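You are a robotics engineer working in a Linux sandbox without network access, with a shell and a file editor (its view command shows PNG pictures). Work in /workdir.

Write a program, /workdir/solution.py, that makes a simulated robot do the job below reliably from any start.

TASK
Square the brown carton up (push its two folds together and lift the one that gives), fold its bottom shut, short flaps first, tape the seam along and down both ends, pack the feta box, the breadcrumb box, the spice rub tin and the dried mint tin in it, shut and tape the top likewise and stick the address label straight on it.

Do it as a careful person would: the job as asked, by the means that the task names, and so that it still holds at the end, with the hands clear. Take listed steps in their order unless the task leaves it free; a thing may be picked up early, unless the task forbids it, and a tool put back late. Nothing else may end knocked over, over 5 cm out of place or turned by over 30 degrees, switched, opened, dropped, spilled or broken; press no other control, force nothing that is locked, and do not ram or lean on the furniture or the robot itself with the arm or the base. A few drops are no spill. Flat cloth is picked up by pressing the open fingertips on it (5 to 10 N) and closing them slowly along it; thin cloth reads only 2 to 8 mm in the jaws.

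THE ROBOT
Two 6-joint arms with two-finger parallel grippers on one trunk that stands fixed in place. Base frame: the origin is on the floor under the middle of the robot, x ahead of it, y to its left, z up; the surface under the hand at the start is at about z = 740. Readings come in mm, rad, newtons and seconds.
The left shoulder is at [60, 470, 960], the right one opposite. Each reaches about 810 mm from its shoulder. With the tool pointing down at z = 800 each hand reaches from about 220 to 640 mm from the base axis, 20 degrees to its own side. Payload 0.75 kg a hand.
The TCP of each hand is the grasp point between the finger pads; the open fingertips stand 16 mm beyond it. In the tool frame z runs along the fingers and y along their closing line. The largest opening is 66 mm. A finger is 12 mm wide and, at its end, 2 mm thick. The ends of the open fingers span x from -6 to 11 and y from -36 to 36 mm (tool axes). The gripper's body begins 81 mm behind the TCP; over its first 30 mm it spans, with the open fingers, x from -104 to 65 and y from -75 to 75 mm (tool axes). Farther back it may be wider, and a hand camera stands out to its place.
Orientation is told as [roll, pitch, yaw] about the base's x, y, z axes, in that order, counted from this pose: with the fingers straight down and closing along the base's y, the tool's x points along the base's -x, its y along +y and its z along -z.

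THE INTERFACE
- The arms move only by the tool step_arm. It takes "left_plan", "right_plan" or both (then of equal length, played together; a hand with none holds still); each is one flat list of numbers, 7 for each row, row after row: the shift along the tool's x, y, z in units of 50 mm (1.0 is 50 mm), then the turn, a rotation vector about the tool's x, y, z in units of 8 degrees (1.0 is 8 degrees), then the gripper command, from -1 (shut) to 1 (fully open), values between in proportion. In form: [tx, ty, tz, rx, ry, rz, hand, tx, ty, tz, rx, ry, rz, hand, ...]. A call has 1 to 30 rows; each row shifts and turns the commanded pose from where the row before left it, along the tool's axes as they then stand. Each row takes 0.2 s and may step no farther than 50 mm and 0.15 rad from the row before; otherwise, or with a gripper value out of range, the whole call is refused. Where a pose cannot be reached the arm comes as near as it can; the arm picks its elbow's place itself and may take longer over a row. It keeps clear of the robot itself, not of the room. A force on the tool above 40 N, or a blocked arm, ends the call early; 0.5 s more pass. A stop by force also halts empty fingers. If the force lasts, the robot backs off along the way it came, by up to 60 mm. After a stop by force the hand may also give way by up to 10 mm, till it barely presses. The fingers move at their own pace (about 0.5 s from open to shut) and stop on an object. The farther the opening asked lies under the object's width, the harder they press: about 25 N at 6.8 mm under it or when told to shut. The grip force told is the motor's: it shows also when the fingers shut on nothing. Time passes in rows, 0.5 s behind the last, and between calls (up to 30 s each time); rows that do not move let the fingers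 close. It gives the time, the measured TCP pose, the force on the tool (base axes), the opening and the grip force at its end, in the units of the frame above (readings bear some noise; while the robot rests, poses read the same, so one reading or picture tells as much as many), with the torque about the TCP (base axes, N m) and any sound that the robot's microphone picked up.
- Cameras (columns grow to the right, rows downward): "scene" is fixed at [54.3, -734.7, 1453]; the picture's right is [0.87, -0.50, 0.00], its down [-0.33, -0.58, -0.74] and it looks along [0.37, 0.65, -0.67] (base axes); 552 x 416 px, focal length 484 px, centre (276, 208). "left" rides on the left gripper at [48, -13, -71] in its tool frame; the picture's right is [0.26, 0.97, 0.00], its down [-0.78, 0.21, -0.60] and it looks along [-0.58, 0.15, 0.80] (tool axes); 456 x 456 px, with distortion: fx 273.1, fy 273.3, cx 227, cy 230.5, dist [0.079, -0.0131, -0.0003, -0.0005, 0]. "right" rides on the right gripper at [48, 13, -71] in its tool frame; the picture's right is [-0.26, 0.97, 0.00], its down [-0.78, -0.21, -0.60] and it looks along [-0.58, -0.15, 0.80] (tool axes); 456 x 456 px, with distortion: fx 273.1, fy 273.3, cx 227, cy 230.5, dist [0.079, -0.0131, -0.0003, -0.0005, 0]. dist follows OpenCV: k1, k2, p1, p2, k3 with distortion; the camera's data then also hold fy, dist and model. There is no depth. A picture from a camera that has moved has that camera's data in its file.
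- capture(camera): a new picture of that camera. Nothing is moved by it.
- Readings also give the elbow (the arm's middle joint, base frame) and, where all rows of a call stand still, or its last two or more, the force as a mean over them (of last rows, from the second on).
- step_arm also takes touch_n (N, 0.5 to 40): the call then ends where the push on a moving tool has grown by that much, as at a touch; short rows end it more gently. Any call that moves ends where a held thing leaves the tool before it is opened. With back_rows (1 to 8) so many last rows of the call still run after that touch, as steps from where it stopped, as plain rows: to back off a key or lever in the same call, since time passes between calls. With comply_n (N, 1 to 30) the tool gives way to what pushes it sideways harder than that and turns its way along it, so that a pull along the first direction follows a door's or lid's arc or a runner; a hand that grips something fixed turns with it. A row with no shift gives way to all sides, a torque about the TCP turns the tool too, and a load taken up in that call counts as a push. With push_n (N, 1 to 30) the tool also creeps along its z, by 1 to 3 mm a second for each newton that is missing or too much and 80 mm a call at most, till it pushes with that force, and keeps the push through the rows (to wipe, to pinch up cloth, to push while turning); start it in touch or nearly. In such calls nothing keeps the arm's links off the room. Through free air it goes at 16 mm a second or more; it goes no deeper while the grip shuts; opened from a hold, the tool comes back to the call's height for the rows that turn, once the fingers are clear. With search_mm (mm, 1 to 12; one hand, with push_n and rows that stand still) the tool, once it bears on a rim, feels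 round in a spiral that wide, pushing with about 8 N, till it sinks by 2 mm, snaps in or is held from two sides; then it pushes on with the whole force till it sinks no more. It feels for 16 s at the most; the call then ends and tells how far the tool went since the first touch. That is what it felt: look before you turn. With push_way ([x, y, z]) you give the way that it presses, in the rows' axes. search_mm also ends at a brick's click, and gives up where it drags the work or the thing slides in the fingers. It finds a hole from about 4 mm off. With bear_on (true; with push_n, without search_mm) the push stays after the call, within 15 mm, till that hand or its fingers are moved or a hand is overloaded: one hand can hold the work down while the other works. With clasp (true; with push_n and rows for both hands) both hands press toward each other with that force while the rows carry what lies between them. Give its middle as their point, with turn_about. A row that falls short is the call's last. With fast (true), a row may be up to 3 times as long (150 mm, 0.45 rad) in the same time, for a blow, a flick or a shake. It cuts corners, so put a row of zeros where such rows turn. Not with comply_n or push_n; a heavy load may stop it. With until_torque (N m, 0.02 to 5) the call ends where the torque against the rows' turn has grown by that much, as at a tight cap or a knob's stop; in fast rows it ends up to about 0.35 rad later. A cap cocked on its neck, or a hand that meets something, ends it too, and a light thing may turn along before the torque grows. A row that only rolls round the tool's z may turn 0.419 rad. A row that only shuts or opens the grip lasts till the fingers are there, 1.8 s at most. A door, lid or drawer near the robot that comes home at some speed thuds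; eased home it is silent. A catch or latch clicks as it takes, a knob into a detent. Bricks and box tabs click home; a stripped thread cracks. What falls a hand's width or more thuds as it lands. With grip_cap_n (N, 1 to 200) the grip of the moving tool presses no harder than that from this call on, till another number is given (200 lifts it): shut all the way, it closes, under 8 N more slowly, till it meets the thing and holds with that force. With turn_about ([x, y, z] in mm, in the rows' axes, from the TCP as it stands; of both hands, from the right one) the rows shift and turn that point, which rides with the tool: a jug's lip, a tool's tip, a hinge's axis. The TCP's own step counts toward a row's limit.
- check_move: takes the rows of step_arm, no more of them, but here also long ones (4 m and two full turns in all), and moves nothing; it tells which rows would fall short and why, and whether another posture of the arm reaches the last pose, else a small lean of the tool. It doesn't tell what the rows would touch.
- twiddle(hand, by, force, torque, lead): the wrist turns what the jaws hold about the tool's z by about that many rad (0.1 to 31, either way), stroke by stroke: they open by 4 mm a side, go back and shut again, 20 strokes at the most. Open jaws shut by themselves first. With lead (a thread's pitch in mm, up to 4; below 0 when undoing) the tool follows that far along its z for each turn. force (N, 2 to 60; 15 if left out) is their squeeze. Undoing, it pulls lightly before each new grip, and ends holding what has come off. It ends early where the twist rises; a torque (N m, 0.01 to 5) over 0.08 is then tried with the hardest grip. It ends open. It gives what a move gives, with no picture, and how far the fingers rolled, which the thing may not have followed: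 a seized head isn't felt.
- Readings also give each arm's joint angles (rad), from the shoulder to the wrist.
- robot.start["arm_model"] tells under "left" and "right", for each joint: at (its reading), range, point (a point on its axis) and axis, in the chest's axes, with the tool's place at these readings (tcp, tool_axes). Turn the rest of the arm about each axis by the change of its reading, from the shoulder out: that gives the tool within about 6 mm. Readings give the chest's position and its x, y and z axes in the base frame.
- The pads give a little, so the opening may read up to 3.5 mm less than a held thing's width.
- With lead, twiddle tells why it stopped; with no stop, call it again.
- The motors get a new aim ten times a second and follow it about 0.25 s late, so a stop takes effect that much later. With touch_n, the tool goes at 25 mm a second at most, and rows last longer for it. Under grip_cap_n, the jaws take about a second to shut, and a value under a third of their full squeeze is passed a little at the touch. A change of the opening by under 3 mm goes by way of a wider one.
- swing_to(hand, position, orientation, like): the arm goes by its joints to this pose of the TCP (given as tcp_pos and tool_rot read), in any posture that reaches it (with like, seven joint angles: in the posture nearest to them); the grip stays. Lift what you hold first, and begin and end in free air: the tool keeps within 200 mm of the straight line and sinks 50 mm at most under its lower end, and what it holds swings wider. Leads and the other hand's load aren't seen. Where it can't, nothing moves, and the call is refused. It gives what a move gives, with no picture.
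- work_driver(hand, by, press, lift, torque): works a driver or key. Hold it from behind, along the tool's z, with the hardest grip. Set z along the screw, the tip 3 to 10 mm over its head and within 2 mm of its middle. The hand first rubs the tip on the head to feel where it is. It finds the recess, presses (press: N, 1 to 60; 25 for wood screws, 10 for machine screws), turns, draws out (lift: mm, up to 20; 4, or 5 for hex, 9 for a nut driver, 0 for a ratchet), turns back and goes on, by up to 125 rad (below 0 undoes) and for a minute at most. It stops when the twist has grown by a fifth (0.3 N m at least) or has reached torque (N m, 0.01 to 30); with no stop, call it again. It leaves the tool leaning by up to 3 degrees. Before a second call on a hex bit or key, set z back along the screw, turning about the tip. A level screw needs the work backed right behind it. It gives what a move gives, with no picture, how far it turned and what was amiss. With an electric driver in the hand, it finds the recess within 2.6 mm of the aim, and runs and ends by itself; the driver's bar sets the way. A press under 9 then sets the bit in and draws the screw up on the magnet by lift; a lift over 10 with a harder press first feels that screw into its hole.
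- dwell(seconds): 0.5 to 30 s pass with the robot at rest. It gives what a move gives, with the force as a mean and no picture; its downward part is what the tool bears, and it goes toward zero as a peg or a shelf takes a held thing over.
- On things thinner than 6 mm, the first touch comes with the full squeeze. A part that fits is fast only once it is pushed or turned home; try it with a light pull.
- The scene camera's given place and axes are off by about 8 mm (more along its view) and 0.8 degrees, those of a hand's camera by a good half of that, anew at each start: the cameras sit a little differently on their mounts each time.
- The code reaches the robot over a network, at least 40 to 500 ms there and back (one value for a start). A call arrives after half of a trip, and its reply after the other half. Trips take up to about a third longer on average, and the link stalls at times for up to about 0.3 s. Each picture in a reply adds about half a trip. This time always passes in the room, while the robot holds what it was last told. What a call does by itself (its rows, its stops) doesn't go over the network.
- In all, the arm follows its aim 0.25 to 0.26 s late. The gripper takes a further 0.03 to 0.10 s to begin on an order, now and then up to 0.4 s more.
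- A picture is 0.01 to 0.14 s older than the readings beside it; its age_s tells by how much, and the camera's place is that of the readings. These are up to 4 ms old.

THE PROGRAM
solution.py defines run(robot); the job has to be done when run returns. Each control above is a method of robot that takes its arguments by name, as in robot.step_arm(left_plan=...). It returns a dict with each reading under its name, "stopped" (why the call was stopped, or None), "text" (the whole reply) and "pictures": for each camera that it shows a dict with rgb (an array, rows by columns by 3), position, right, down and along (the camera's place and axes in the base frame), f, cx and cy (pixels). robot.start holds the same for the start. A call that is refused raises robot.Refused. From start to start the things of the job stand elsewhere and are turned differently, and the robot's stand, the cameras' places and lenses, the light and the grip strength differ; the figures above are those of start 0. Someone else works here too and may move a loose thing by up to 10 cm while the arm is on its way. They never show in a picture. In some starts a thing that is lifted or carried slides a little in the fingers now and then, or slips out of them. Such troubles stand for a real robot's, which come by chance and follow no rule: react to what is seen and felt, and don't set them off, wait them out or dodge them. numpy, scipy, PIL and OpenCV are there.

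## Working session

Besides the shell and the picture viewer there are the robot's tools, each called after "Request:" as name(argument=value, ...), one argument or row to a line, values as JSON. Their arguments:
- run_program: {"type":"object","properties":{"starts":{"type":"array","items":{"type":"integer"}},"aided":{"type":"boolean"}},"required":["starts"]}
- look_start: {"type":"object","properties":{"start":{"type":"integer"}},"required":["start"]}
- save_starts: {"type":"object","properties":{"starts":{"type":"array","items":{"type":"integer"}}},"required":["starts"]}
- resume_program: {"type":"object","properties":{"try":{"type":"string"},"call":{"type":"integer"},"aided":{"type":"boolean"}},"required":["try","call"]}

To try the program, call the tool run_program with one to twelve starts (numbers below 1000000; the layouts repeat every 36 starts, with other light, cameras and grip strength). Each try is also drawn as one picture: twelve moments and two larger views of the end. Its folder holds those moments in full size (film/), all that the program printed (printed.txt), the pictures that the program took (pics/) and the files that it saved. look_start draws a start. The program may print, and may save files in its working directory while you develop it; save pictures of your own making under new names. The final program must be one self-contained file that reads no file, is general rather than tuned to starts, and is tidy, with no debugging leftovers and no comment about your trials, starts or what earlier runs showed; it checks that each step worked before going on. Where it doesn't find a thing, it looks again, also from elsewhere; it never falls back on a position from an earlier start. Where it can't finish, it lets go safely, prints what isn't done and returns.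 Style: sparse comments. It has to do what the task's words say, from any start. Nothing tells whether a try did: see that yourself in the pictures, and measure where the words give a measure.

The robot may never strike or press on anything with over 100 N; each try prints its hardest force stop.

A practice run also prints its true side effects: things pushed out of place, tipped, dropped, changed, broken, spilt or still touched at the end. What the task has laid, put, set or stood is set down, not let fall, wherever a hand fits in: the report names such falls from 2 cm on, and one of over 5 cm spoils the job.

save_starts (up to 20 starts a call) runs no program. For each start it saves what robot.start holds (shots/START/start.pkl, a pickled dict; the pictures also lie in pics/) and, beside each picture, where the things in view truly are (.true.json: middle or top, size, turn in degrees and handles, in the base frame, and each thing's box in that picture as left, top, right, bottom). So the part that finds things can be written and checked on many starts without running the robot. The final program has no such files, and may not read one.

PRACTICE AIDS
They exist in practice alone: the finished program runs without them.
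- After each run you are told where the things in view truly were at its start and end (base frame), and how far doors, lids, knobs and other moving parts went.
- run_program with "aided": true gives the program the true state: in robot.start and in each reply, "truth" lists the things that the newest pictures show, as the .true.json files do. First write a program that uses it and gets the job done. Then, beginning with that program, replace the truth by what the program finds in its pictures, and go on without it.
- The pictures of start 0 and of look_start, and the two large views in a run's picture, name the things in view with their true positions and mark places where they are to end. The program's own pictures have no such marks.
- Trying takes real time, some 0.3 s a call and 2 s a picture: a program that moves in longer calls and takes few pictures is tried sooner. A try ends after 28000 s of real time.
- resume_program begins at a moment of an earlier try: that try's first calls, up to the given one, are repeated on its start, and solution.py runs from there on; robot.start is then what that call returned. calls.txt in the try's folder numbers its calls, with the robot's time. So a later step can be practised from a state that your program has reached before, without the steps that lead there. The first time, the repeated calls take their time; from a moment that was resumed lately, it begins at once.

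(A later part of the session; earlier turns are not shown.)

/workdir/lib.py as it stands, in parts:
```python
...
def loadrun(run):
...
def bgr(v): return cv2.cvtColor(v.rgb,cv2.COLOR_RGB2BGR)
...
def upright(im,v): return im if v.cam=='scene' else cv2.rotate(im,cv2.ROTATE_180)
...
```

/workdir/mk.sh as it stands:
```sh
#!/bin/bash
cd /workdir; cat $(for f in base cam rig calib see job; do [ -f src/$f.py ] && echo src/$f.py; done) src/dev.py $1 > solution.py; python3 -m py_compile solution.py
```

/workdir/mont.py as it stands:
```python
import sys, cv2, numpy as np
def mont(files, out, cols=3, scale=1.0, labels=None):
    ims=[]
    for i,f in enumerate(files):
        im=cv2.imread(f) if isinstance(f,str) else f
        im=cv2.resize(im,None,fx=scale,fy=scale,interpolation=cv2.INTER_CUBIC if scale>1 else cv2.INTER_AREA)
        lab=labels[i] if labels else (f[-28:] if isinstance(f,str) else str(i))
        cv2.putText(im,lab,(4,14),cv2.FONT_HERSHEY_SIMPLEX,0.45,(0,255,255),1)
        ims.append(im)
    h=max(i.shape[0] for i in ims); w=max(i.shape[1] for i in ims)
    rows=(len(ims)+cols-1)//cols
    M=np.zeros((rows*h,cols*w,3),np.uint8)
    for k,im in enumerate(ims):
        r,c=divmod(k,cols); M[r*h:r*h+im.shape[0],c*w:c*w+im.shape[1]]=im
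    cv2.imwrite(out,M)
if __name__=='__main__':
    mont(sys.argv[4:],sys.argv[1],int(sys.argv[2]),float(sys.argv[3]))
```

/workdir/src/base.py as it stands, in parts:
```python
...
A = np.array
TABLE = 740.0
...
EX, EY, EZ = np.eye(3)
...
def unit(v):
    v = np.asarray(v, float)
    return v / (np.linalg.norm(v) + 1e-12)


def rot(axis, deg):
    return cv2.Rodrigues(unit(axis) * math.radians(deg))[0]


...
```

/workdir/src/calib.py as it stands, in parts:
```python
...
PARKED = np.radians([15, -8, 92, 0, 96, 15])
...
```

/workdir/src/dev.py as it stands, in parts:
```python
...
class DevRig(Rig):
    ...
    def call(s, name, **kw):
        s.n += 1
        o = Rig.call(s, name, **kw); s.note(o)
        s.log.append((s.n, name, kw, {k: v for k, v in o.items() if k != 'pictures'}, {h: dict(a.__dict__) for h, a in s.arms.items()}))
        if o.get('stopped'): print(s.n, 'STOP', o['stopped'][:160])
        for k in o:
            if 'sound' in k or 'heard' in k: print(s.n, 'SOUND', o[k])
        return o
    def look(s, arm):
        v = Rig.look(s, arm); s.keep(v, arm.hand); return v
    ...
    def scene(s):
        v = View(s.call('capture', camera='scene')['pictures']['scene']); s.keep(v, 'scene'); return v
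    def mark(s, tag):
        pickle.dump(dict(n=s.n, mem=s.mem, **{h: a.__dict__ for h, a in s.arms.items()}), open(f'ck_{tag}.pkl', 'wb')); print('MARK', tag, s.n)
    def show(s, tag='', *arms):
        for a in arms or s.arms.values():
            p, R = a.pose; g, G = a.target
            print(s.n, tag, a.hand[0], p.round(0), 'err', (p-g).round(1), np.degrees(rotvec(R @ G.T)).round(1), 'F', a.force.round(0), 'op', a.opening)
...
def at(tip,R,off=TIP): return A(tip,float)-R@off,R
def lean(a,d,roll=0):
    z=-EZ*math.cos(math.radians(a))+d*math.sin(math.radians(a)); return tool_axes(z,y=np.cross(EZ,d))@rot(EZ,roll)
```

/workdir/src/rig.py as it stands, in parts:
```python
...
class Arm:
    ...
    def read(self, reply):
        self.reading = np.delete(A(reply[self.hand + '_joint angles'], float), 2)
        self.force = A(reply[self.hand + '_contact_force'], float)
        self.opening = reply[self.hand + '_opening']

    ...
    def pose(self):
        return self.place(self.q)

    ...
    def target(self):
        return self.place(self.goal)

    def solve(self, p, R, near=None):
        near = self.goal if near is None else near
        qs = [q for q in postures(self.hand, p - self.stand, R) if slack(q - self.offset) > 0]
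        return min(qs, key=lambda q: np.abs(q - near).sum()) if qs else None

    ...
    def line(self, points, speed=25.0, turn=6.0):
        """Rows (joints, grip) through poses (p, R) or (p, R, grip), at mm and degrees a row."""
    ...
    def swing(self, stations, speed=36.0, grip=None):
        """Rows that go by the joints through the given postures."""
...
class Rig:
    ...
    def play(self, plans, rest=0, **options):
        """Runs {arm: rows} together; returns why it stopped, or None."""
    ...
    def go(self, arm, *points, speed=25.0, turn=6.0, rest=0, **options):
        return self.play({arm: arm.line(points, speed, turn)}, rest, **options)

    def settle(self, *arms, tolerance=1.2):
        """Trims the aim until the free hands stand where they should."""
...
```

Request:
run_program(
  starts=[22,25],
  aided=true,
)

```text
start 22: the program ran to its end; ended at 70 s after 47 calls; force stops 0; side effects: kit carton is still touched; kit carton right is still touched; kit carton back is still touched; kit carton left is still touched; picture: runs/008_start22/film.png
truly, at the start (base frame, mm): brown carton middle [445.0, -181.0, 742.0], turned -79.0 degrees; feta box middle [323.0, 254.0, 766.0], turned 4.0 degrees; brown carton inside top [401.0, -190.0, 823.0], turned -79.0 degrees; breadcrumb box middle [330.0, 158.0, 768.0], turned 4.0 degrees; spice rub tin middle [433.0, 262.0, 767.0], turned -86.0 degrees; dried mint tin middle [440.0, 166.0, 769.0], turned -86.0 degrees; address label middle [582.0, 83.0, 815.0], turned -85.0 degrees; brown carton left bottom flap middle [353.0, -163.0, 748.0], turned to 0.0 degrees (shut 90.0, open 0.0); brown carton front bottom flap middle [356.0, -199.0, 742.0], turned to 0.0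 degrees (shut 90.0, open 0.0); brown carton left wall middle [438.0, -147.0, 748.0], turned to 2.0 degrees (shut 90.0, open 0.0); goods board middle [375.0, 209.0, 744.0], turned -86.0 degrees; brown carton left top flap middle [524.0, -130.0, 748.0], turned to 0.0 degrees (shut 90.0, open 0.0); brown carton back bottom flap middle [386.0, -356.0, 751.0], turned to 0.0 degrees (shut 90.0, open 0.0); brown carton front top flap middle [535.0, -163.0, 742.0], turned to 0.0 degrees (shut 90.0, open 0.0); brown carton back wall middle [476.0, -338.0, 751.0], turned to 178.0 degrees (shut 90.0, open 0.0); brown carton right bottom flap middle [397.0, -389.0, 745.0], turned to -0.0 degrees (shut 90.0, open 0.0)
truly, at the end (base frame, mm): brown carton middle [448.0, -183.0, 746.0], turned -80.0 degrees; feta box middle [323.0, 254.0, 766.0], turned 4.0 degrees; breadcrumb box middle [330.0, 158.0, 768.0], turned 4.0 degrees; spice rub tin middle [433.0, 262.0, 767.0], turned -86.0 degrees; dried mint tin middle [440.0, 166.0, 769.0], turned -86.0 degrees; address label middle [582.0, 83.0, 815.0], turned -85.0 degrees; brown carton left wall middle [442.0, -148.0, 757.0], turned to 5.8 degrees (shut 90.0, open 0.0); brown carton right wall middle [484.0, -375.0, 759.0], turned to 5.8 degrees (shut 90.0, open 0.0); brown carton right bottom flap middle [398.0, -390.0, 760.0], turned to -0.0 degrees (shut 90.0, open 0.0); brown carton left bottom flap middle [356.0, -164.0, 757.0], turned to 0.0 degrees (shut 90.0, open 0.0); brown carton back wall middle [477.0, -339.0, 770.0], turned to 174.2 degrees (shut 90.0, open 0.0); red tape gun middle [463.0, -587.0, 769.0], turned 2.0 degrees; brown carton left top flap middle [528.0, -132.0, 757.0], turned to 0.0 degrees (shut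 90.0, open 0.0); brown carton right top flap middle [570.0, -359.0, 759.0], turned to -0.0 degrees (shut 90.0, open 0.0); brown carton back bottom flap middle [387.0, -356.0, 771.0], turned to 0.0 degrees (shut 90.0, open 0.0); brown carton front bottom flap middle [358.0, -200.0, 746.0], turned to 0.0 degrees (shut 90.0, open 0.0)
truly, parts that move: brown carton left bottom flap turns from 90 (shut) to 0 (open) degrees: 0 at the start, 0 to 0 on the way, 0 at the end; brown carton front bottom flap turns from 90 (shut) to 0 (open) degrees: 0 at the start, 0 to 0 on the way, 0 at the end; brown carton left wall turns from 90 (shut) to 0 (open) degrees: 2 at the start, 2 to 5.8 on the way, 5.8 at the end; brown carton left top flap turns from 90 (shut) to 0 (open) degrees: 0 at the start, 0 to 0 on the way, 0 at the end; brown carton back bottom flap turns from 90 (shut) to 0 (open) degrees: 0 at the start, 0 to 0 on the way, 0 at the end; brown carton front top flap turns from 90 (shut) to 0 (open) degrees: 0 at the start, 0 to 0 on the way, 0 at the end; brown carton back wall turns from 90 (shut) to 0 (open) degrees: 178 at the start, 174.2 to 178 on the way, 174.2 at the end; brown carton right bottom flap turns from 90 (shut) to 0 (open) degrees: -0 at the start, -0 to -0 on the way, -0 at the end
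MARK cal 29
{'name': 'red tape gun', 'centre': [463.0, -587.0, 769.0], 'size': [307.0, 125.0, 58.0], 'yaw': 2.0, 'tilt': 0, 'foot_top_z': [740.0, 798.0], 'handles': [[370.0, -607.0, 769.0]]}
34 down l [420. -50. 764.] err [0.3 0.6 0.8] [0.  0.1 0.3] F [ 2. -2. -4.] op 66.0
34 down r [ 500. -462.  765.] err [0.6 0.9 0.1] [-0.  0. -0.] F [-7.  1.  1.] op 66.0
35 at l [421. -59. 758.] err [-0.2 -0.1  2.1] [-0.4  0.2 -0. ] F [-9. 13.  2.] op 66.0
35 at r [ 500. -456.  760.] err [ 1.8 -0.1  3. ] [ 0.1 -0.2  0.3] F [ 9. -1. -4.] op 66.0
MARK folds 35
36 squeeze l [425. -62. 757.] err [3.  3.2 1.8] [ 0.3 -0.1 -0.3] F [-7. 16.  6.] op 66.0
36 squeeze r [ 500. -457.  759.] err [  3.9 -14.    2.2] [-0.5 -0.7 -0.2] F [ 10. -11.  -4.] op 66.0
38 4 r [ 498. -458.  763.] err [  2.5 -14.4   1.9] [-0.7 -0.7 -0.4] F [  7. -12.  -6.] op 65.8
0 [481.0, -375.0, 747.0] 2.1
40 8 r [ 497. -457.  766.] err [  1.5 -14.2   1.1] [-0.6 -0.4 -0.4] F [  4. -10.  -6.] op 66.0
0 [482.0, -375.0, 747.0] 3.5
42 12 r [ 498. -457.  770.] err [  1.7 -13.8   1.1] [-0.7 -0.5 -0.4] F [  6. -10.  -6.] op 66.0
0 [482.0, -375.0, 748.0] 5.0
44 18 r [ 497. -457.  776.] err [  1.5 -13.9   1.1] [-0.7 -0.2 -0.3] F [  0. -10.  -5.] op 66.0
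0 [483.0, -375.0, 753.0] 5.8
46 26 r [ 499. -456.  784.] err [  2.5 -12.8   1.3] [-0.8 -0.1 -0.2] F [ 0. -9. -5.] op 66.0
2 [484.0, -375.0, 759.0] 5.8

start 25: the program ran to its end; ended at 79 s after 46 calls; force stops 0; side effects: kit carton is still touched; kit carton left is still touched; kit carton back is still touched; picture: runs/008_start25/film.png
truly, at the start (base frame, mm): brown carton middle [460.0, -163.0, 742.0], turned -90.0 degrees; feta box middle [443.0, 239.0, 766.0], turned -92.0 degrees; brown carton inside top [415.0, -163.0, 823.0], turned -90.0 degrees; breadcrumb box middle [347.0, 243.0, 768.0], turned -92.0 degrees; spice rub tin middle [439.0, 129.0, 767.0], turned 178.0 degrees; dried mint tin middle [343.0, 133.0, 769.0], turned 178.0 degrees; address label middle [581.0, 60.0, 815.0], turned -90.0 degrees; goods board middle [393.0, 193.0, 744.0], turned 178.0 degrees; brown carton left bottom flap middle [372.0, -128.0, 748.0], turned to 0.0 degrees (shut 90.0, open 0.0); brown carton front bottom flap middle [368.0, -163.0, 742.0], turned to 0.0 degrees (shut 90.0, open 0.0); brown carton left wall middle [459.0, -128.0, 748.0], turned to 2.0 degrees (shut 90.0, open 0.0); label feeder middle [607.0, 60.0, 777.0], turned -90.0 degrees; brown carton back bottom flap middle [369.0, -323.0, 751.0], turned to 0.0 degrees (shut 90.0, open 0.0); brown carton right bottom flap middle [373.0, -358.0, 745.0], turned to -0.0 degrees (shut 90.0, open 0.0); brown carton back wall middle [460.0, -323.0, 751.0], turned to 178.0 degrees (shut 90.0, open 0.0); brown carton left top flap middle [547.0, -127.0, 748.0], turned to 0.0 degrees (shut 90.0, open 0.0)
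truly, at the end (base frame, mm): brown carton middle [464.0, -163.0, 750.0], turned -90.0 degrees; feta box middle [443.0, 239.0, 766.0], turned -92.0 degrees; brown carton inside top [419.0, -158.0, 831.0], turned -90.0 degrees; breadcrumb box middle [347.0, 243.0, 768.0], turned -92.0 degrees; spice rub tin middle [439.0, 129.0, 767.0], turned 178.0 degrees; dried mint tin middle [343.0, 133.0, 769.0], turned 178.0 degrees; address label middle [581.0, 60.0, 815.0], turned -90.0 degrees; brown carton right wall middle [464.0, -357.0, 763.0], turned to 2.0 degrees (shut 90.0, open 0.0); brown carton left wall middle [463.0, -127.0, 754.0], turned to 2.0 degrees (shut 90.0, open 0.0); brown carton right bottom flap middle [377.0, -358.0, 764.0], turned to -0.0 degrees (shut 90.0, open 0.0); brown carton back wall middle [464.0, -322.0, 768.0], turned to 177.9 degrees (shut 90.0, open 0.0); brown carton left top flap middle [551.0, -127.0, 754.0], turned to 0.0 degrees (shut 90.0, open 0.0); red tape gun middle [442.0, -570.0, 769.0], turned 0.0 degrees; brown carton left bottom flap middle [376.0, -128.0, 754.0], turned to 0.0 degrees (shut 90.0, open 0.0); brown carton right top flap middle [552.0, -357.0, 763.0], turned to 0.0 degrees (shut 90.0, open 0.0); brown carton back bottom flap middle [373.0, -322.0, 768.0], turned to 0.0 degrees (shut 90.0, open 0.0)
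truly, parts that move: brown carton left bottom flap turns from 90 (shut) to 0 (open) degrees: 0 at the start, 0 to 0 on the way, 0 at the end; brown carton front bottom flap turns from 90 (shut) to 0 (open) degrees: 0 at the start, 0 to 0 on the way, 0 at the end; brown carton left wall turns from 90 (shut) to 0 (open) degrees: 2 at the start, 2 to 2 on the way, 2 at the end; brown carton back bottom flap turns from 90 (shut) to 0 (open) degrees: 0 at the start, 0 to 0 on the way, 0 at the end; brown carton right bottom flap turns from 90 (shut) to 0 (open) degrees: -0 at the start, -0 to -0 on the way, -0 at the end; brown carton back wall turns from 90 (shut) to 0 (open) degrees: 178 at the start, 177.9 to 178 on the way, 177.9 at the end; brown carton left top flap turns from 90 (shut) to 0 (open) degrees: 0 at the start, 0 to 0 on the way, 0 at the end; brown carton right wall turns from 90 (shut) to 0 (open) degrees: 2 at the start, 2 to 2 on the way, 2 at the end
MARK cal 29
{'name': 'red tape gun', 'centre': [442.0, -570.0, 769.0], 'size': [307.0, 125.0, 58.0], 'yaw': 0.0, 'tilt': 0, 'foot_top_z': [740.0, 798.0], 'handles': [[348.0, -587.0, 769.0]]}
33 down l [460. -30. 764.] err [0.4 0.4 0.7] [ 0.1  0.  -0.1] F [-0. -0. -4.] op 65.9
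33 down r [ 460. -449.  764.] err [ 0.3  0.9 -0.6] [ 0.1  0.  -0.1] F [ 1. -0.  2.] op 65.9
34 at l [461. -39. 756.] err [ 1.4 -0.1  1. ] [-0.2 -0.   0.4] F [-12.  14.   3.] op 65.9
34 at r [ 461. -449.  760.] err [ 1.5 -5.7  2.5] [ 0.  -0.1 -1. ] F [-4. -6. 10.] op 64.9
MARK folds 34
35 squeeze l [465. -41. 756.] err [4.9 4.4 0.6] [ 0.2 -0.4  0.2] F [-13.  19.   5.] op 65.9
35 squeeze r [ 461. -448.  759.] err [  1.5 -17.8   2.2] [-0.5 -0.  -1.6] F [ -8. -16.  14.] op 64.9
37 4 r [ 461. -446.  761.] err [  1.5 -15.4   0.1] [-0.8 -0.2 -0.3] F [  4. -13.  -6.] op 65.9
0 [464.0, -359.0, 746.0] 2.0
39 8 r [ 462. -445.  766.] err [  1.8 -14.4   0.5] [-0.7 -0.3 -0.4] F [  5. -13.  -6.] op 65.9
1 [464.0, -358.0, 749.0] 2.0
41 12 r [ 462. -444.  770.] err [  1.8 -13.5   0.5] [-0.7 -0.4 -0.2] F [  4. -13.  -4.] op 65.9
1 [464.0, -358.0, 752.0] 2.0
43 18 r [ 461. -444.  775.] err [  1.4 -13.5   0.1] [-0.7 -0.3 -0.4] F [  2. -12.  -4.] op 65.9
2 [464.0, -358.0, 757.0] 2.0
45 26 r [ 462. -443.  783.] err [  2.1 -12.8  -0.1] [-0.7 -0.4 -0.1] F [ -1. -11.  -6.] op 65.9
3 [464.0, -357.0, 763.0] 2.0
```

```bash
cd /workdir && cat > exp5.py <<'EOF'
RESUME='/workdir/runs/008_start25/ck_folds.pkl'
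def experiment(rig):
    L,Rr=rig.left,rig.right
    t=rig.mem['T']['brown carton']; u=rot(EZ,t['yaw'])@EX; c=A([*t['centre'][:2],TABLE])
    RL=lean(25,u); pl=c-115*u+EZ*2; pr=c+275*u+EZ*2; RR=lean(10,-u)
    def tell(tag):
        rig.look(Rr); T=rig.truth; w=T['brown carton right wall']
        print(rig.n,tag,'tilt',T['brown carton']['tilt'],T['brown carton']['centre'],w['now'],'eL',(L.pose[0]-L.target[0]).round(0),'eR',(Rr.pose[0]-Rr.target[0]).round(0),'F',L.force.round(0),Rr.force.round(0))
    rig.play({L:L.line([at(pl+5*u,RL)],3),Rr:Rr.line([at(pr-12*u,RR),at(pr-12*u+EZ*20,RR)],4)}); tell('up')
    for k in (5,10,15,20):
        rig.play({L:L.line([at(pl+(5+k*.6)*u,RL)],3),Rr:Rr.line([at(pr-(12+k)*u+EZ*20,RR)],3)}); tell(k)
        if rig.truth['brown carton right wall']['now']>6: break
    H=c+115*u+EZ*2
    def arc(a,r):
        R=lean(10+min(a,20),-u); a=math.radians(a); return at(H+r*(u*math.cos(a)+EZ*math.sin(a)),R)
    a0=8
    for a,pre in ((15,10+k),(25,18),(35,12),(45,10),(60,8),(70,8)):
        rig.play({L:L.line([at(pl+pre*.5*u,RL)],3),Rr:Rr.line([arc(a,160-pre)],6)}); tell(a)
    rig.scene(); rig.mark('70')
    for a in (60,50,40,30,20):
        rig.go(Rr,arc(a,158),speed=8); tell(a)
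    rig.call('dwell',seconds=10); tell('later')
EOF
./mk.sh exp5.py
```

```text
(no output)
```

Request:
resume_program(
  try="008_start25",
  call=34,
  aided=true,
)

```text
start 25: the program ran to its end; ended at 111 s after 31 calls; force stops 0; side effects: kit carton is still touched; kit carton right is still touched; kit carton left is still touched; picture: runs/009_start25/film.png
truly, at the start (base frame, mm): brown carton middle [460.0, -163.0, 742.0], turned -90.0 degrees; feta box middle [443.0, 239.0, 766.0], turned -92.0 degrees; brown carton inside top [415.0, -163.0, 823.0], turned -90.0 degrees; breadcrumb box middle [347.0, 243.0, 768.0], turned -92.0 degrees; spice rub tin middle [439.0, 129.0, 767.0], turned 178.0 degrees; dried mint tin middle [343.0, 133.0, 769.0], turned 178.0 degrees; address label middle [581.0, 60.0, 815.0], turned -90.0 degrees; goods board middle [393.0, 193.0, 744.0], turned 178.0 degrees; brown carton left bottom flap middle [372.0, -128.0, 748.0], turned to 0.0 degrees (shut 90.0, open 0.0); brown carton front bottom flap middle [368.0, -163.0, 742.0], turned to 0.0 degrees (shut 90.0, open 0.0); brown carton left wall middle [459.0, -128.0, 748.0], turned to 2.0 degrees (shut 90.0, open 0.0); label feeder middle [607.0, 60.0, 777.0], turned -90.0 degrees; brown carton back bottom flap middle [369.0, -323.0, 751.0], turned to 0.0 degrees (shut 90.0, open 0.0); brown carton right bottom flap middle [373.0, -358.0, 745.0], turned to -0.0 degrees (shut 90.0, open 0.0); brown carton back wall middle [460.0, -323.0, 751.0], turned to 178.0 degrees (shut 90.0, open 0.0); brown carton left top flap middle [547.0, -127.0, 748.0], turned to 0.0 degrees (shut 90.0, open 0.0)
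truly, at the end (base frame, mm): brown carton middle [462.0, -167.0, 745.0], turned -90.0 degrees; feta box middle [443.0, 239.0, 766.0], turned -92.0 degrees; brown carton inside top [417.0, -170.0, 827.0], turned -90.0 degrees; breadcrumb box middle [347.0, 243.0, 768.0], turned -92.0 degrees; spice rub tin middle [439.0, 129.0, 767.0], turned 178.0 degrees; dried mint tin middle [343.0, 133.0, 769.0], turned 178.0 degrees; address label middle [581.0, 60.0, 815.0], turned -90.0 degrees; brown carton left wall middle [461.0, -125.0, 783.0], turned to 24.3 degrees (shut 90.0, open 0.0); brown carton right wall middle [463.0, -357.0, 773.0], turned to 24.3 degrees (shut 90.0, open 0.0); brown carton left top flap middle [549.0, -125.0, 783.0], turned to 0.0 degrees (shut 90.0, open 0.0); brown carton right bottom flap middle [375.0, -357.0, 772.0], turned to -0.0 degrees (shut 90.0, open 0.0); brown carton back wall middle [462.0, -315.0, 810.0], turned to 155.7 degrees (shut 90.0, open 0.0); brown carton left bottom flap middle [374.0, -126.0, 783.0], turned to 0.0 degrees (shut 90.0, open 0.0); red tape gun middle [442.0, -570.0, 769.0], turned 0.0 degrees; brown carton back bottom flap middle [371.0, -315.0, 810.0], turned to 0.0 degrees (shut 90.0, open 0.0); brown carton back top flap middle [554.0, -314.0, 810.0], turned to 0.0 degrees (shut 90.0, open 0.0)
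truly, parts that move: brown carton left bottom flap turns from 90 (shut) to 0 (open) degrees: 0 at the start, 0 to 0 on the way, 0 at the end; brown carton front bottom flap turns from 90 (shut) to 0 (open) degrees: 0 at the start, 0 to 0.4 on the way, 0.4 at the end; brown carton left wall turns from 90 (shut) to 0 (open) degrees: 2 at the start, 2 to 72.4 on the way, 24.3 at the end; brown carton back bottom flap turns from 90 (shut) to 0 (open) degrees: 0 at the start, 0 to 0 on the way, 0 at the end; brown carton right bottom flap turns from 90 (shut) to 0 (open) degrees: -0 at the start, -0 to -0 on the way, -0 at the end; brown carton back wall turns from 90 (shut) to 0 (open) degrees: 178 at the start, 107.6 to 178 on the way, 155.7 at the end; brown carton left top flap turns from 90 (shut) to 0 (open) degrees: 0 at the start, 0 to 0 on the way, 0 at the end; brown carton right wall turns from 90 (shut) to 0 (open) degrees: 2 at the start, 2 to 72.4 on the way, 24.3 at the end
36 up tilt 2 [462.0, -163.0, 748.0] 2.1 eL [8. 7. 1.] eR [  1. -14.  -1.] F [-11.  19.   5.] [ -1. -12.  -4.]
38 5 tilt 2 [463.0, -163.0, 748.0] 2.1 eL [ 8. 10.  2.] eR [  3. -18.   0.] F [-15.  25.   7.] [  2. -15.  -3.]
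40 10 tilt 0 [466.0, -163.0, 743.0] 8.3 eL [11. 12.  1.] eR [  5. -22.   0.] F [-17.  30.  10.] [  0. -19.  -0.]
42 15 tilt 0 [466.0, -163.0, 743.0] 14.0 eL [12. 12.  1.] eR [  3. -21.  -1.] F [14. -2.  1.] [ -4. -17.   3.]
44 25 tilt 0 [467.0, -162.0, 743.0] 24.5 eL [12. 12.  1.] eR [  4. -18.   3.] F [ 9.  0. -2.] [ -1. -13.  -1.]
46 35 tilt 0 [466.0, -161.0, 743.0] 35.0 eL [12. 10.  1.] eR [  4. -11.   3.] F [ 5.  3. -4.] [-1. -8. -2.]
48 45 tilt 1 [466.0, -161.0, 743.0] 45.0 eL [12.  9.  1.] eR [ 3. -9.  3.] F [ 6.  1. -4.] [-1. -7. -3.]
50 60 tilt 1 [464.0, -164.0, 743.0] 61.7 eL [9. 6. 2.] eR [ 2. -5.  2.] F [13. -8. -5.] [-2. -3. -2.]
52 70 tilt 1 [463.0, -166.0, 744.0] 72.3 eL [8. 5. 2.] eR [ 1. -4.  2.] F [11. -7. -5.] [-2. -2. -3.]
MARK 70 53
55 60 tilt 1 [461.0, -168.0, 745.0] 62.8 eL [5. 3. 2.] eR [ 1. -1.  0.] F [ 8. -8. -4.] [ 1. -1.  2.]
57 50 tilt 1 [461.0, -168.0, 744.0] 53.6 eL [5. 3. 3.] eR [ 1. -1.  1.] F [ 8. -6. -5.] [ 2. -0.  4.]
59 40 tilt 1 [461.0, -168.0, 744.0] 44.6 eL [5. 3. 3.] eR [-0. -1.  1.] F [ 7. -6. -5.] [ 2. -1.  3.]
61 30 tilt 1 [461.0, -167.0, 744.0] 34.5 eL [5. 2. 4.] eR [ 1. -3.  2.] F [ 7. -5. -3.] [ 3. -3.  5.]
63 20 tilt 1 [461.0, -167.0, 744.0] 24.1 eL [6. 2. 4.] eR [ 0. -3. -0.] F [ 5. -4. -3.] [-2. -3.  3.]
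65 later tilt 2 [462.0, -167.0, 745.0] 24.3 eL [6. 2. 7.] eR [-1. -4. -2.] F [ 4. -1. -3.] [-1. -3.  3.]
```

```bash
cd /workdir && cat > exp5.py <<'EOF'
RESUME='/workdir/runs/009_start25/ck_70.pkl'
def experiment(rig):
    L,Rr=rig.left,rig.right
    t=rig.mem['T']['brown carton']; u=rot(EZ,t['yaw'])@EX; c=A([*t['centre'][:2],TABLE])
    def tell(tag):
        rig.look(Rr); T=rig.truth; w=T['brown carton right wall']
        print(rig.n,tag,'tilt',T['brown carton']['tilt'],T['brown carton']['centre'],w['now'],'eL',(L.pose[0]-L.target[0]).round(0),'eR',(Rr.pose[0]-Rr.target[0]).round(0),'F',L.force.round(0),Rr.force.round(0))
    p,R=Rr.target
    for d in (10,20,40,70,100):
        rig.go(Rr,(p+u*d,R),speed=8); tell(d)
    rig.call('dwell',seconds=10); tell('later')
    rig.call('dwell',seconds=30); tell('later')
EOF
./mk.sh exp5.py
```

```text
(no output)
```

Request:
resume_program(
  try="009_start25",
  call=53,
  aided=true,
)

```text
start 25: the program ran to its end; ended at 141 s after 14 calls; force stops 0; side effects: none; picture: runs/010_start25/film.png
truly, at the start (base frame, mm): brown carton middle [460.0, -163.0, 742.0], turned -90.0 degrees; feta box middle [443.0, 239.0, 766.0], turned -92.0 degrees; brown carton inside top [415.0, -163.0, 823.0], turned -90.0 degrees; breadcrumb box middle [347.0, 243.0, 768.0], turned -92.0 degrees; spice rub tin middle [439.0, 129.0, 767.0], turned 178.0 degrees; dried mint tin middle [343.0, 133.0, 769.0], turned 178.0 degrees; address label middle [581.0, 60.0, 815.0], turned -90.0 degrees; goods board middle [393.0, 193.0, 744.0], turned 178.0 degrees; brown carton left bottom flap middle [372.0, -128.0, 748.0], turned to 0.0 degrees (shut 90.0, open 0.0); brown carton front bottom flap middle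 [368.0, -163.0, 742.0], turned to 0.0 degrees (shut 90.0, open 0.0); brown carton left wall middle [459.0, -128.0, 748.0], turned to 2.0 degrees (shut 90.0, open 0.0); label feeder middle [607.0, 60.0, 777.0], turned -90.0 degrees; brown carton back bottom flap middle [369.0, -323.0, 751.0], turned to 0.0 degrees (shut 90.0, open 0.0); brown carton right bottom flap middle [373.0, -358.0, 745.0], turned to -0.0 degrees (shut 90.0, open 0.0); brown carton back wall middle [460.0, -323.0, 751.0], turned to 178.0 degrees (shut 90.0, open 0.0); brown carton left top flap middle [547.0, -127.0, 748.0], turned to 0.0 degrees (shut 90.0, open 0.0)
truly, at the end (base frame, mm): brown carton middle [461.0, -169.0, 742.0], turned -89.0 degrees; feta box middle [443.0, 239.0, 766.0], turned -92.0 degrees; brown carton inside top [416.0, -170.0, 823.0], turned -89.0 degrees; breadcrumb box middle [347.0, 243.0, 768.0], turned -92.0 degrees; spice rub tin middle [439.0, 129.0, 767.0], turned 178.0 degrees; dried mint tin middle [343.0, 133.0, 769.0], turned 178.0 degrees; address label middle [581.0, 60.0, 815.0], turned -90.0 degrees; brown carton left wall middle [460.0, -129.0, 774.0], turned to 20.8 degrees (shut 90.0, open 0.0); brown carton left top flap middle [548.0, -127.0, 774.0], turned to 0.0 degrees (shut 90.0, open 0.0); brown carton left bottom flap middle [373.0, -130.0, 774.0], turned to 0.0 degrees (shut 90.0, open 0.0); brown carton right wall middle [463.0, -360.0, 770.0], turned to 20.8 degrees (shut 90.0, open 0.0); brown carton back wall middle [463.0, -319.0, 802.0], turned to 159.2 degrees (shut 90.0, open 0.0); brown carton front top flap middle [552.0, -168.0, 742.0], turned to 0.1 degrees (shut 90.0, open 0.0); brown carton front bottom flap middle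 [369.0, -171.0, 742.0], turned to 0.3 degrees (shut 90.0, open 0.0); brown carton right bottom flap middle [376.0, -361.0, 770.0], turned to -0.0 degrees (shut 90.0, open 0.0); brown carton right top flap middle [551.0, -359.0, 770.0], turned to -0.0 degrees (shut 90.0, open 0.0)
truly, parts that move: brown carton left bottom flap turns from 90 (shut) to 0 (open) degrees: 0 at the start, 0 to 0 on the way, 0 at the end; brown carton front bottom flap turns from 90 (shut) to 0 (open) degrees: 0 at the start, 0 to 0.4 on the way, 0.3 at the end; brown carton left wall turns from 90 (shut) to 0 (open) degrees: 2 at the start, 2 to 72.4 on the way, 20.8 at the end; brown carton back bottom flap turns from 90 (shut) to 0 (open) degrees: 0 at the start, 0 to 0 on the way, 0 at the end; brown carton right bottom flap turns from 90 (shut) to 0 (open) degrees: -0 at the start, -0 to -0 on the way, -0 at the end; brown carton back wall turns from 90 (shut) to 0 (open) degrees: 178 at the start, 107.6 to 178 on the way, 159.2 at the end; brown carton left top flap turns from 90 (shut) to 0 (open) degrees: 0 at the start, 0 to 0 on the way, 0 at the end; brown carton right wall turns from 90 (shut) to 0 (open) degrees: 2 at the start, 2 to 72.4 on the way, 20.8 at the end
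55 10 tilt 0 [462.0, -167.0, 745.0] 69.6 eL [6. 4. 2.] eR [ 1. -1.  2.] F [10. -8. -5.] [ 8.  0. -2.]
57 20 tilt 1 [461.0, -168.0, 747.0] 64.6 eL [5. 3. 2.] eR [ 1. -2.  2.] F [ 9. -6. -4.] [ 6.  1. -4.]
59 40 tilt 3 [460.0, -169.0, 752.0] 54.4 eL [5. 2. 3.] eR [-1. -1.  2.] F [ 7. -5. -4.] [ 1.  0. -4.]
61 70 tilt 0 [461.0, -169.0, 742.0] 20.8 eL [4. 1. 4.] eR [-1.  1. -1.] F [ 7. -6. -3.] [-7.  0.  0.]
63 100 tilt 0 [461.0, -169.0, 742.0] 20.8 eL [4. 1. 4.] eR [-0.  0. -1.] F [ 5. -6. -4.] [-7.  2. -1.]
65 later tilt 0 [461.0, -169.0, 742.0] 20.8 eL [ 3. -1.  8.] eR [ 1. -0. -0.] F [ 4. -4. -2.] [-3.  1.  0.]
67 later tilt 0 [461.0, -169.0, 742.0] 20.8 eL [ 5. -3. 14.] eR [ 1. -1. -2.] F [ 2. -2. -2.] [-1.  1. -0.]
```

```bash
cd /workdir && python3 -c "
exec(open('lib.py').read())
log,V,arms=loadrun('009'); _,W,_=loadrun('010')
mont([upright(bgr(v),v) for v in [x for x in V if x.n in (52,53)]+W[2:5:2]],'v/a.png',4,1)"
```

```text
(no output)
```

View /workdir/v/a.png

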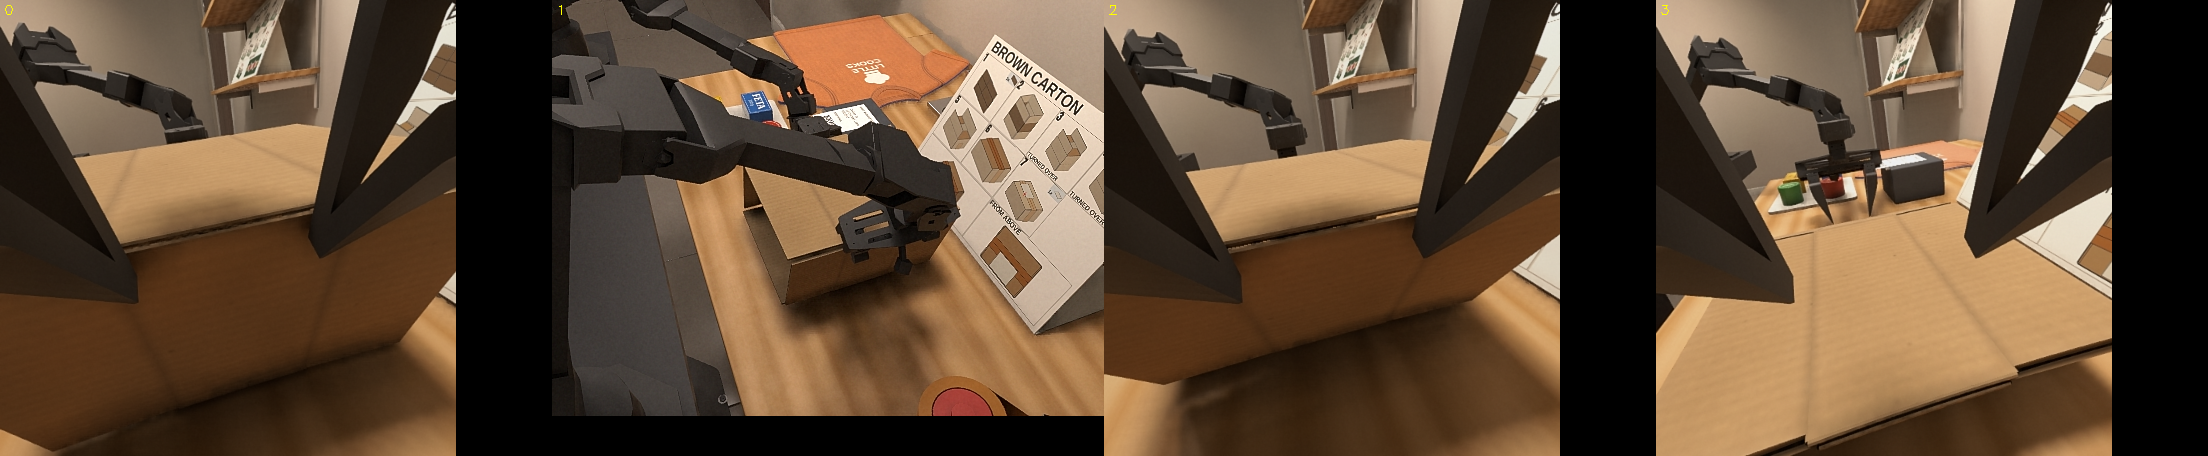

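```bash
cd /workdir
cat > exp5.py <<'EOF'
RESUME='/workdir/runs/009_start25/ck_70.pkl'
def experiment(rig):
    L,Rr=rig.left,rig.right
    t=rig.mem['T']['brown carton']; u=rot(EZ,t['yaw'])@EX; c=A([*t['centre'][:2],TABLE])
    def tell(tag):
        rig.look(Rr); T=rig.truth; w=T['brown carton right wall']
        print(rig.n,tag,'tilt',T['brown carton']['tilt'],T['brown carton']['centre'],w['now'],'eL',(L.pose[0]-L.target[0]).round(0),'eR',(Rr.pose[0]-Rr.target[0]).round(0))
    H=c+118*u+EZ*2
    def d(a): a=math.radians(a); return u*math.cos(a)+EZ*math.sin(a)
    def both(a,pre=4):
        r=min(a,70+max(0,a-110)*.5); b=a-r
        return at(H+(232-pre)*d(180-b),lean(25+min(b,50)*.5,u)),at(H+(158-pre)*d(r),lean(30,-u))
    cur=[70]
    def to(a,pre=4):
        S=[both(x,pre) for x in np.linspace(cur[0],a,2+int(abs(a-cur[0])/2))[1:]]; cur[0]=a
        rig.play({L:[r for s in S for r in L.line([s[0]],1e3,1e3)],Rr:[r for s in S for r in Rr.line([s[1]],1e3,1e3)]}); tell(a)
    for a in (80,90,100,110): to(a)
    rig.scene(); rig.mark('110')
    for a in (90,70,60,50,40): to(a,-3)
    rig.scene()
EOF
./mk.sh exp5.py
```

```text
(no output)
```

Request:
resume_program(
  try="009_start25",
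  call=53,
  aided=true,
)

```text
start 25: the program ran to its end; ended at 115 s after 20 calls; force stops 0; side effects: kit carton right is still touched; kit carton back is still touched; kit carton left is still touched; picture: runs/011_start25/film.png
truly, at the start (base frame, mm): brown carton middle [460.0, -163.0, 742.0], turned -90.0 degrees; feta box middle [443.0, 239.0, 766.0], turned -92.0 degrees; brown carton inside top [415.0, -163.0, 823.0], turned -90.0 degrees; breadcrumb box middle [347.0, 243.0, 768.0], turned -92.0 degrees; spice rub tin middle [439.0, 129.0, 767.0], turned 178.0 degrees; dried mint tin middle [343.0, 133.0, 769.0], turned 178.0 degrees; address label middle [581.0, 60.0, 815.0], turned -90.0 degrees; goods board middle [393.0, 193.0, 744.0], turned 178.0 degrees; brown carton left bottom flap middle [372.0, -128.0, 748.0], turned to 0.0 degrees (shut 90.0, open 0.0); brown carton front bottom flap middle [368.0, -163.0, 742.0], turned to 0.0 degrees (shut 90.0, open 0.0); brown carton left wall middle [459.0, -128.0, 748.0], turned to 2.0 degrees (shut 90.0, open 0.0); label feeder middle [607.0, 60.0, 777.0], turned -90.0 degrees; brown carton back bottom flap middle [369.0, -323.0, 751.0], turned to 0.0 degrees (shut 90.0, open 0.0); brown carton right bottom flap middle [373.0, -358.0, 745.0], turned to -0.0 degrees (shut 90.0, open 0.0); brown carton back wall middle [460.0, -323.0, 751.0], turned to 178.0 degrees (shut 90.0, open 0.0); brown carton left top flap middle [547.0, -127.0, 748.0], turned to 0.0 degrees (shut 90.0, open 0.0)
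truly, at the end (base frame, mm): brown carton middle [457.0, -166.0, 742.0], turned -90.0 degrees; feta box middle [443.0, 239.0, 766.0], turned -92.0 degrees; breadcrumb box middle [347.0, 243.0, 768.0], turned -92.0 degrees; spice rub tin middle [439.0, 129.0, 767.0], turned 178.0 degrees; address label middle [581.0, 60.0, 815.0], turned -90.0 degrees; brown carton left wall middle [457.0, -112.0, 796.0], turned to 39.4 degrees (shut 90.0, open 0.0); brown carton right wall middle [459.0, -344.0, 793.0], turned to 39.4 degrees (shut 90.0, open 0.0); brown carton left top flap middle [544.0, -111.0, 796.0], turned to 0.0 degrees (shut 90.0, open 0.0); brown carton back wall middle [458.0, -290.0, 847.0], turned to 140.6 degrees (shut 90.0, open 0.0); brown carton right top flap middle [546.0, -343.0, 793.0], turned to -0.0 degrees (shut 90.0, open 0.0); brown carton right bottom flap middle [371.0, -345.0, 793.0], turned to -0.0 degrees (shut 90.0, open 0.0); brown carton front top flap middle [549.0, -165.0, 742.0], turned to 0.2 degrees (shut 90.0, open 0.0); brown carton back top flap middle [550.0, -289.0, 847.0], turned to 0.0 degrees (shut 90.0, open 0.0); brown carton back bottom flap middle [367.0, -290.0, 847.0], turned to 0.0 degrees (shut 90.0, open 0.0); brown carton front bottom flap middle [366.0, -167.0, 742.0], turned to 0.4 degrees (shut 90.0, open 0.0); red tape gun middle [442.0, -570.0, 769.0], turned 0.0 degrees
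truly, parts that move: brown carton left bottom flap turns from 90 (shut) to 0 (open) degrees: 0 at the start, 0 to 0 on the way, 0 at the end; brown carton front bottom flap turns from 90 (shut) to 0 (open) degrees: 0 at the start, 0 to 0.4 on the way, 0.4 at the end; brown carton left wall turns from 90 (shut) to 0 (open) degrees: 2 at the start, 2 to 111.4 on the way, 39.4 at the end; brown carton back bottom flap turns from 90 (shut) to 0 (open) degrees: 0 at the start, 0 to 0 on the way, 0 at the end; brown carton right bottom flap turns from 90 (shut) to 0 (open) degrees: -0 at the start, -0 to -0 on the way, -0 at the end; brown carton back wall turns from 90 (shut) to 0 (open) degrees: 178 at the start, 68.6 to 178 on the way, 140.6 at the end; brown carton left top flap turns from 90 (shut) to 0 (open) degrees: 0 at the start, 0 to 0 on the way, 0 at the end; brown carton right wall turns from 90 (shut) to 0 (open) degrees: 72.4 at the start, 39.4 to 111.4 on the way, 39.4 at the end
55 80 tilt 9 [460.0, -169.0, 761.0] 80.0 eL [ 3.  4. -5.] eR [ 1. -4.  1.]
57 90 tilt 19 [460.0, -174.0, 781.0] 90.2 eL [ 3.  4. -4.] eR [ 2. -4.  2.]
59 100 tilt 30 [460.0, -183.0, 801.0] 101.0 eL [ 3.  4. -1.] eR [ 3. -4.  3.]
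61 110 tilt 40 [459.0, -195.0, 817.0] 111.4 eL [3. 2. 0.] eR [ 2. -4.  4.]
MARK 110 62
64 90 tilt 20 [457.0, -170.0, 782.0] 88.3 eL [ 2.  1. -1.] eR [ 1. -3.  1.]
66 70 tilt 0 [457.0, -167.0, 742.0] 69.6 eL [ 2. -1.  3.] eR [ 2. -3.  2.]
68 60 tilt 0 [457.0, -167.0, 742.0] 59.7 eL [ 2. -1.  2.] eR [ 1. -1.  2.]
70 50 tilt 0 [457.0, -166.0, 742.0] 49.5 eL [ 2. -1.  1.] eR [ 2. -2.  1.]
72 40 tilt 0 [457.0, -166.0, 742.0] 39.4 eL [ 2. -1.  0.] eR [ 2. -1.  1.]
```

```bash
cd /workdir && python3 - <<'EOF'
s=open('exp5.py').read()
s=s.replace("009_start25/ck_70","011_start25/ck_110").replace("cur=[70]","cur=[110]")
s=s[:s.index("    for a in (80,90")]+'''    for a in (125,140): to(a)
    rig.scene(); rig.mark('140')
    for a in (110,90,70): to(a,0)
    p,R=Rr.target
    for k in (20,50,90):
        rig.go(Rr,(p+u*k-EZ*k*.3,R),speed=8); tell(k)
    rig.scene()
'''
open('exp5.py','w').write(s)
EOF
./mk.sh exp5.py
```

```text
(no output)
```

Request:
resume_program(
  try="011_start25",
  call=62,
  aided=true,
)

```text
start 25: the program ran to its end; ended at 103 s after 2 calls; force stops 0; side effects: kit carton is still touched; kit carton right is still touched; kit carton left is still touched; picture: runs/012_start25/film.png
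truly, at the start (base frame, mm): brown carton middle [460.0, -163.0, 742.0], turned -90.0 degrees; feta box middle [443.0, 239.0, 766.0], turned -92.0 degrees; brown carton inside top [415.0, -163.0, 823.0], turned -90.0 degrees; breadcrumb box middle [347.0, 243.0, 768.0], turned -92.0 degrees; spice rub tin middle [439.0, 129.0, 767.0], turned 178.0 degrees; dried mint tin middle [343.0, 133.0, 769.0], turned 178.0 degrees; address label middle [581.0, 60.0, 815.0], turned -90.0 degrees; goods board middle [393.0, 193.0, 744.0], turned 178.0 degrees; brown carton left bottom flap middle [372.0, -128.0, 748.0], turned to 0.0 degrees (shut 90.0, open 0.0); brown carton front bottom flap middle [368.0, -163.0, 742.0], turned to 0.0 degrees (shut 90.0, open 0.0); brown carton left wall middle [459.0, -128.0, 748.0], turned to 2.0 degrees (shut 90.0, open 0.0); label feeder middle [607.0, 60.0, 777.0], turned -90.0 degrees; brown carton back bottom flap middle [369.0, -323.0, 751.0], turned to 0.0 degrees (shut 90.0, open 0.0); brown carton right bottom flap middle [373.0, -358.0, 745.0], turned to -0.0 degrees (shut 90.0, open 0.0); brown carton back wall middle [460.0, -323.0, 751.0], turned to 178.0 degrees (shut 90.0, open 0.0); brown carton left top flap middle [547.0, -127.0, 748.0], turned to 0.0 degrees (shut 90.0, open 0.0)
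truly, at the end (base frame, mm): brown carton middle [458.0, -206.0, 827.0], turned -90.0 degrees; brown carton left wall middle [458.0, -143.0, 993.0], turned to 127.4 degrees (shut 90.0, open 0.0); brown carton right wall middle [459.0, -300.0, 821.0], turned to 127.4 degrees (shut 90.0, open 0.0); brown carton left top flap middle [546.0, -142.0, 992.0], turned to 0.0 degrees (shut 90.0, open 0.0); brown carton left bottom flap middle [371.0, -144.0, 993.0], turned to 0.0 degrees (shut 90.0, open 0.0); brown carton back wall middle [459.0, -238.0, 987.0], turned to 52.6 degrees (shut 90.0, open 0.0); brown carton right top flap middle [546.0, -299.0, 820.0], turned to -0.0 degrees (shut 90.0, open 0.0); brown carton right bottom flap middle [371.0, -301.0, 821.0], turned to -0.0 degrees (shut 90.0, open 0.0); brown carton back top flap middle [550.0, -237.0, 986.0], turned to 0.0 degrees (shut 90.0, open 0.0); brown carton back bottom flap middle [368.0, -239.0, 987.0], turned to 0.0 degrees (shut 90.0, open 0.0); brown carton front top flap middle [549.0, -205.0, 826.0], turned to 0.0 degrees (shut 90.0, open 0.0); brown carton front bottom flap middle [367.0, -207.0, 828.0], turned to 0.4 degrees (shut 90.0, open 0.0); red tape gun middle [442.0, -570.0, 769.0], turned 0.0 degrees; carton leaflet middle [762.0, -260.0, 873.0], turned -90.0 degrees; goods board middle [393.0, 193.0, 744.0], turned 178.0 degrees
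truly, parts that move: brown carton left bottom flap turns from 90 (shut) to 0 (open) degrees: 0 at the start, 0 to 0 on the way, 0 at the end; brown carton front bottom flap turns from 90 (shut) to 0 (open) degrees: 0 at the start, 0 to 0.4 on the way, 0.4 at the end; brown carton left wall turns from 90 (shut) to 0 (open) degrees: 2 at the start, 2 to 127.4 on the way, 127.4 at the end; brown carton back bottom flap turns from 90 (shut) to 0 (open) degrees: 0 at the start, 0 to 0 on the way, 0 at the end; brown carton right bottom flap turns from 90 (shut) to 0 (open) degrees: -0 at the start, -0 to -0 on the way, -0 at the end; brown carton back wall turns from 90 (shut) to 0 (open) degrees: 178 at the start, 52.6 to 178 on the way, 52.6 at the end; brown carton left top flap turns from 90 (shut) to 0 (open) degrees: 0 at the start, 0 to 0 on the way, 0 at the end; brown carton right wall turns from 90 (shut) to 0 (open) degrees: 72.4 at the start, 72.4 to 127.4 on the way, 127.4 at the end
64 125 tilt 48 [458.0, -206.0, 827.0] 127.3 eL [2. 0. 1.] eR [ 2. -3.  2.]
Traceback (most recent call last):
  File "solution.py", line 545, in experiment
    for a in (125,140): to(a)
                        ~~^^^
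  File "solution.py", line 544, in to
    rig.play({L:[r for s in S for r in L.line([s[0]],1e3,1e3)],Rr:[r for s in S for r in Rr.line([s[1]],1e3,1e3)]}); tell(a)
                                       ~~~~~~^^^^^^^^^^^^^^^^
  File "solution.py", line 214, in line
    raise Failed(f'the {self.hand} arm cannot reach {np.round(p + (p1 - p) * t)}')
<run_path>.Failed: the left arm cannot reach [ 460. -125.  929.]
```

```bash
cd /workdir && python3 - <<'EOF'
s=open('exp5.py').read()
s=s[:s.index("    for a in (125,140)")]+'''    to(128)
    for a in (90,70): to(a,0)
    p,R=Rr.target
    for k in (20,50,90):
        rig.go(Rr,(p+u*k-EZ*k*.3,R),speed=8); tell(k)
    rig.scene(); T=rig.truth; t=T['brown carton']; a=T['brown carton right wall']['now']
    u=rot(EZ,t['yaw'])@EX; v=np.cross(EZ,u); c=A([*t['centre'][:2],TABLE])
    p,R=L.target; RL=lean(45,unit(v*.75+u*.66)); pin=c-25*u-121*v+EZ*3.5
    rig.go(L,(p-u*15+EZ*10,R),(p-u*25+EZ*120,R,-1),at(pin-v*50+EZ*120,RL),at(pin-v*25+EZ*30,RL),at(pin+EZ*6,RL)); rig.settle(L); rig.go(L,at(pin-EZ*6,RL),speed=4); rig.show('pin',L)
    H=c+160*d(a)-v*50.5+EZ*3.5; RR=lean(25,v)
    def arc(f,r=62,off=0): f=math.radians(f); return at(H+r*(-v*math.cos(f)-EZ*math.sin(f))+off*(-v*math.sin(f)+EZ*math.cos(f)),RR)
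    p,R=Rr.target; rig.go(Rr,(p+EZ*130,R,-1)); rig.play({Rr:Rr.swing([Rr.solve(*arc(0,62,60),PARKED)])}); rig.go(Rr,arc(0,62,8)); rig.mark('flap')
    def ftell(tag): rig.look(Rr); T=rig.truth; print(rig.n,tag,T['brown carton back bottom flap']['now'],T['brown carton right wall']['now'],T['brown carton']['centre'],Rr.force.round(0))
    for f in (30,60,90):
        rig.go(Rr,*[arc(x,62,3) for x in np.linspace(0,f,10)],speed=10); ftell(f)
        rig.go(Rr,*[arc(x,62,3) for x in np.linspace(f,-10,10)],speed=12); ftell('back')
    rig.go(Rr,*[arc(x,62,3) for x in np.linspace(0,90,10)],speed=10); rig.scene(); rig.call('dwell',seconds=30); ftell('held')
    rig.go(Rr,*[arc(x,62,3) for x in np.linspace(f,-10,10)],speed=12); ftell('back')
'''
s=s.replace("    def tell(tag):","    u0=u\n    def tell(tag):")
open('exp5.py','w').write(s)
EOF
./mk.sh exp5.py
```

```text
(no output)
```

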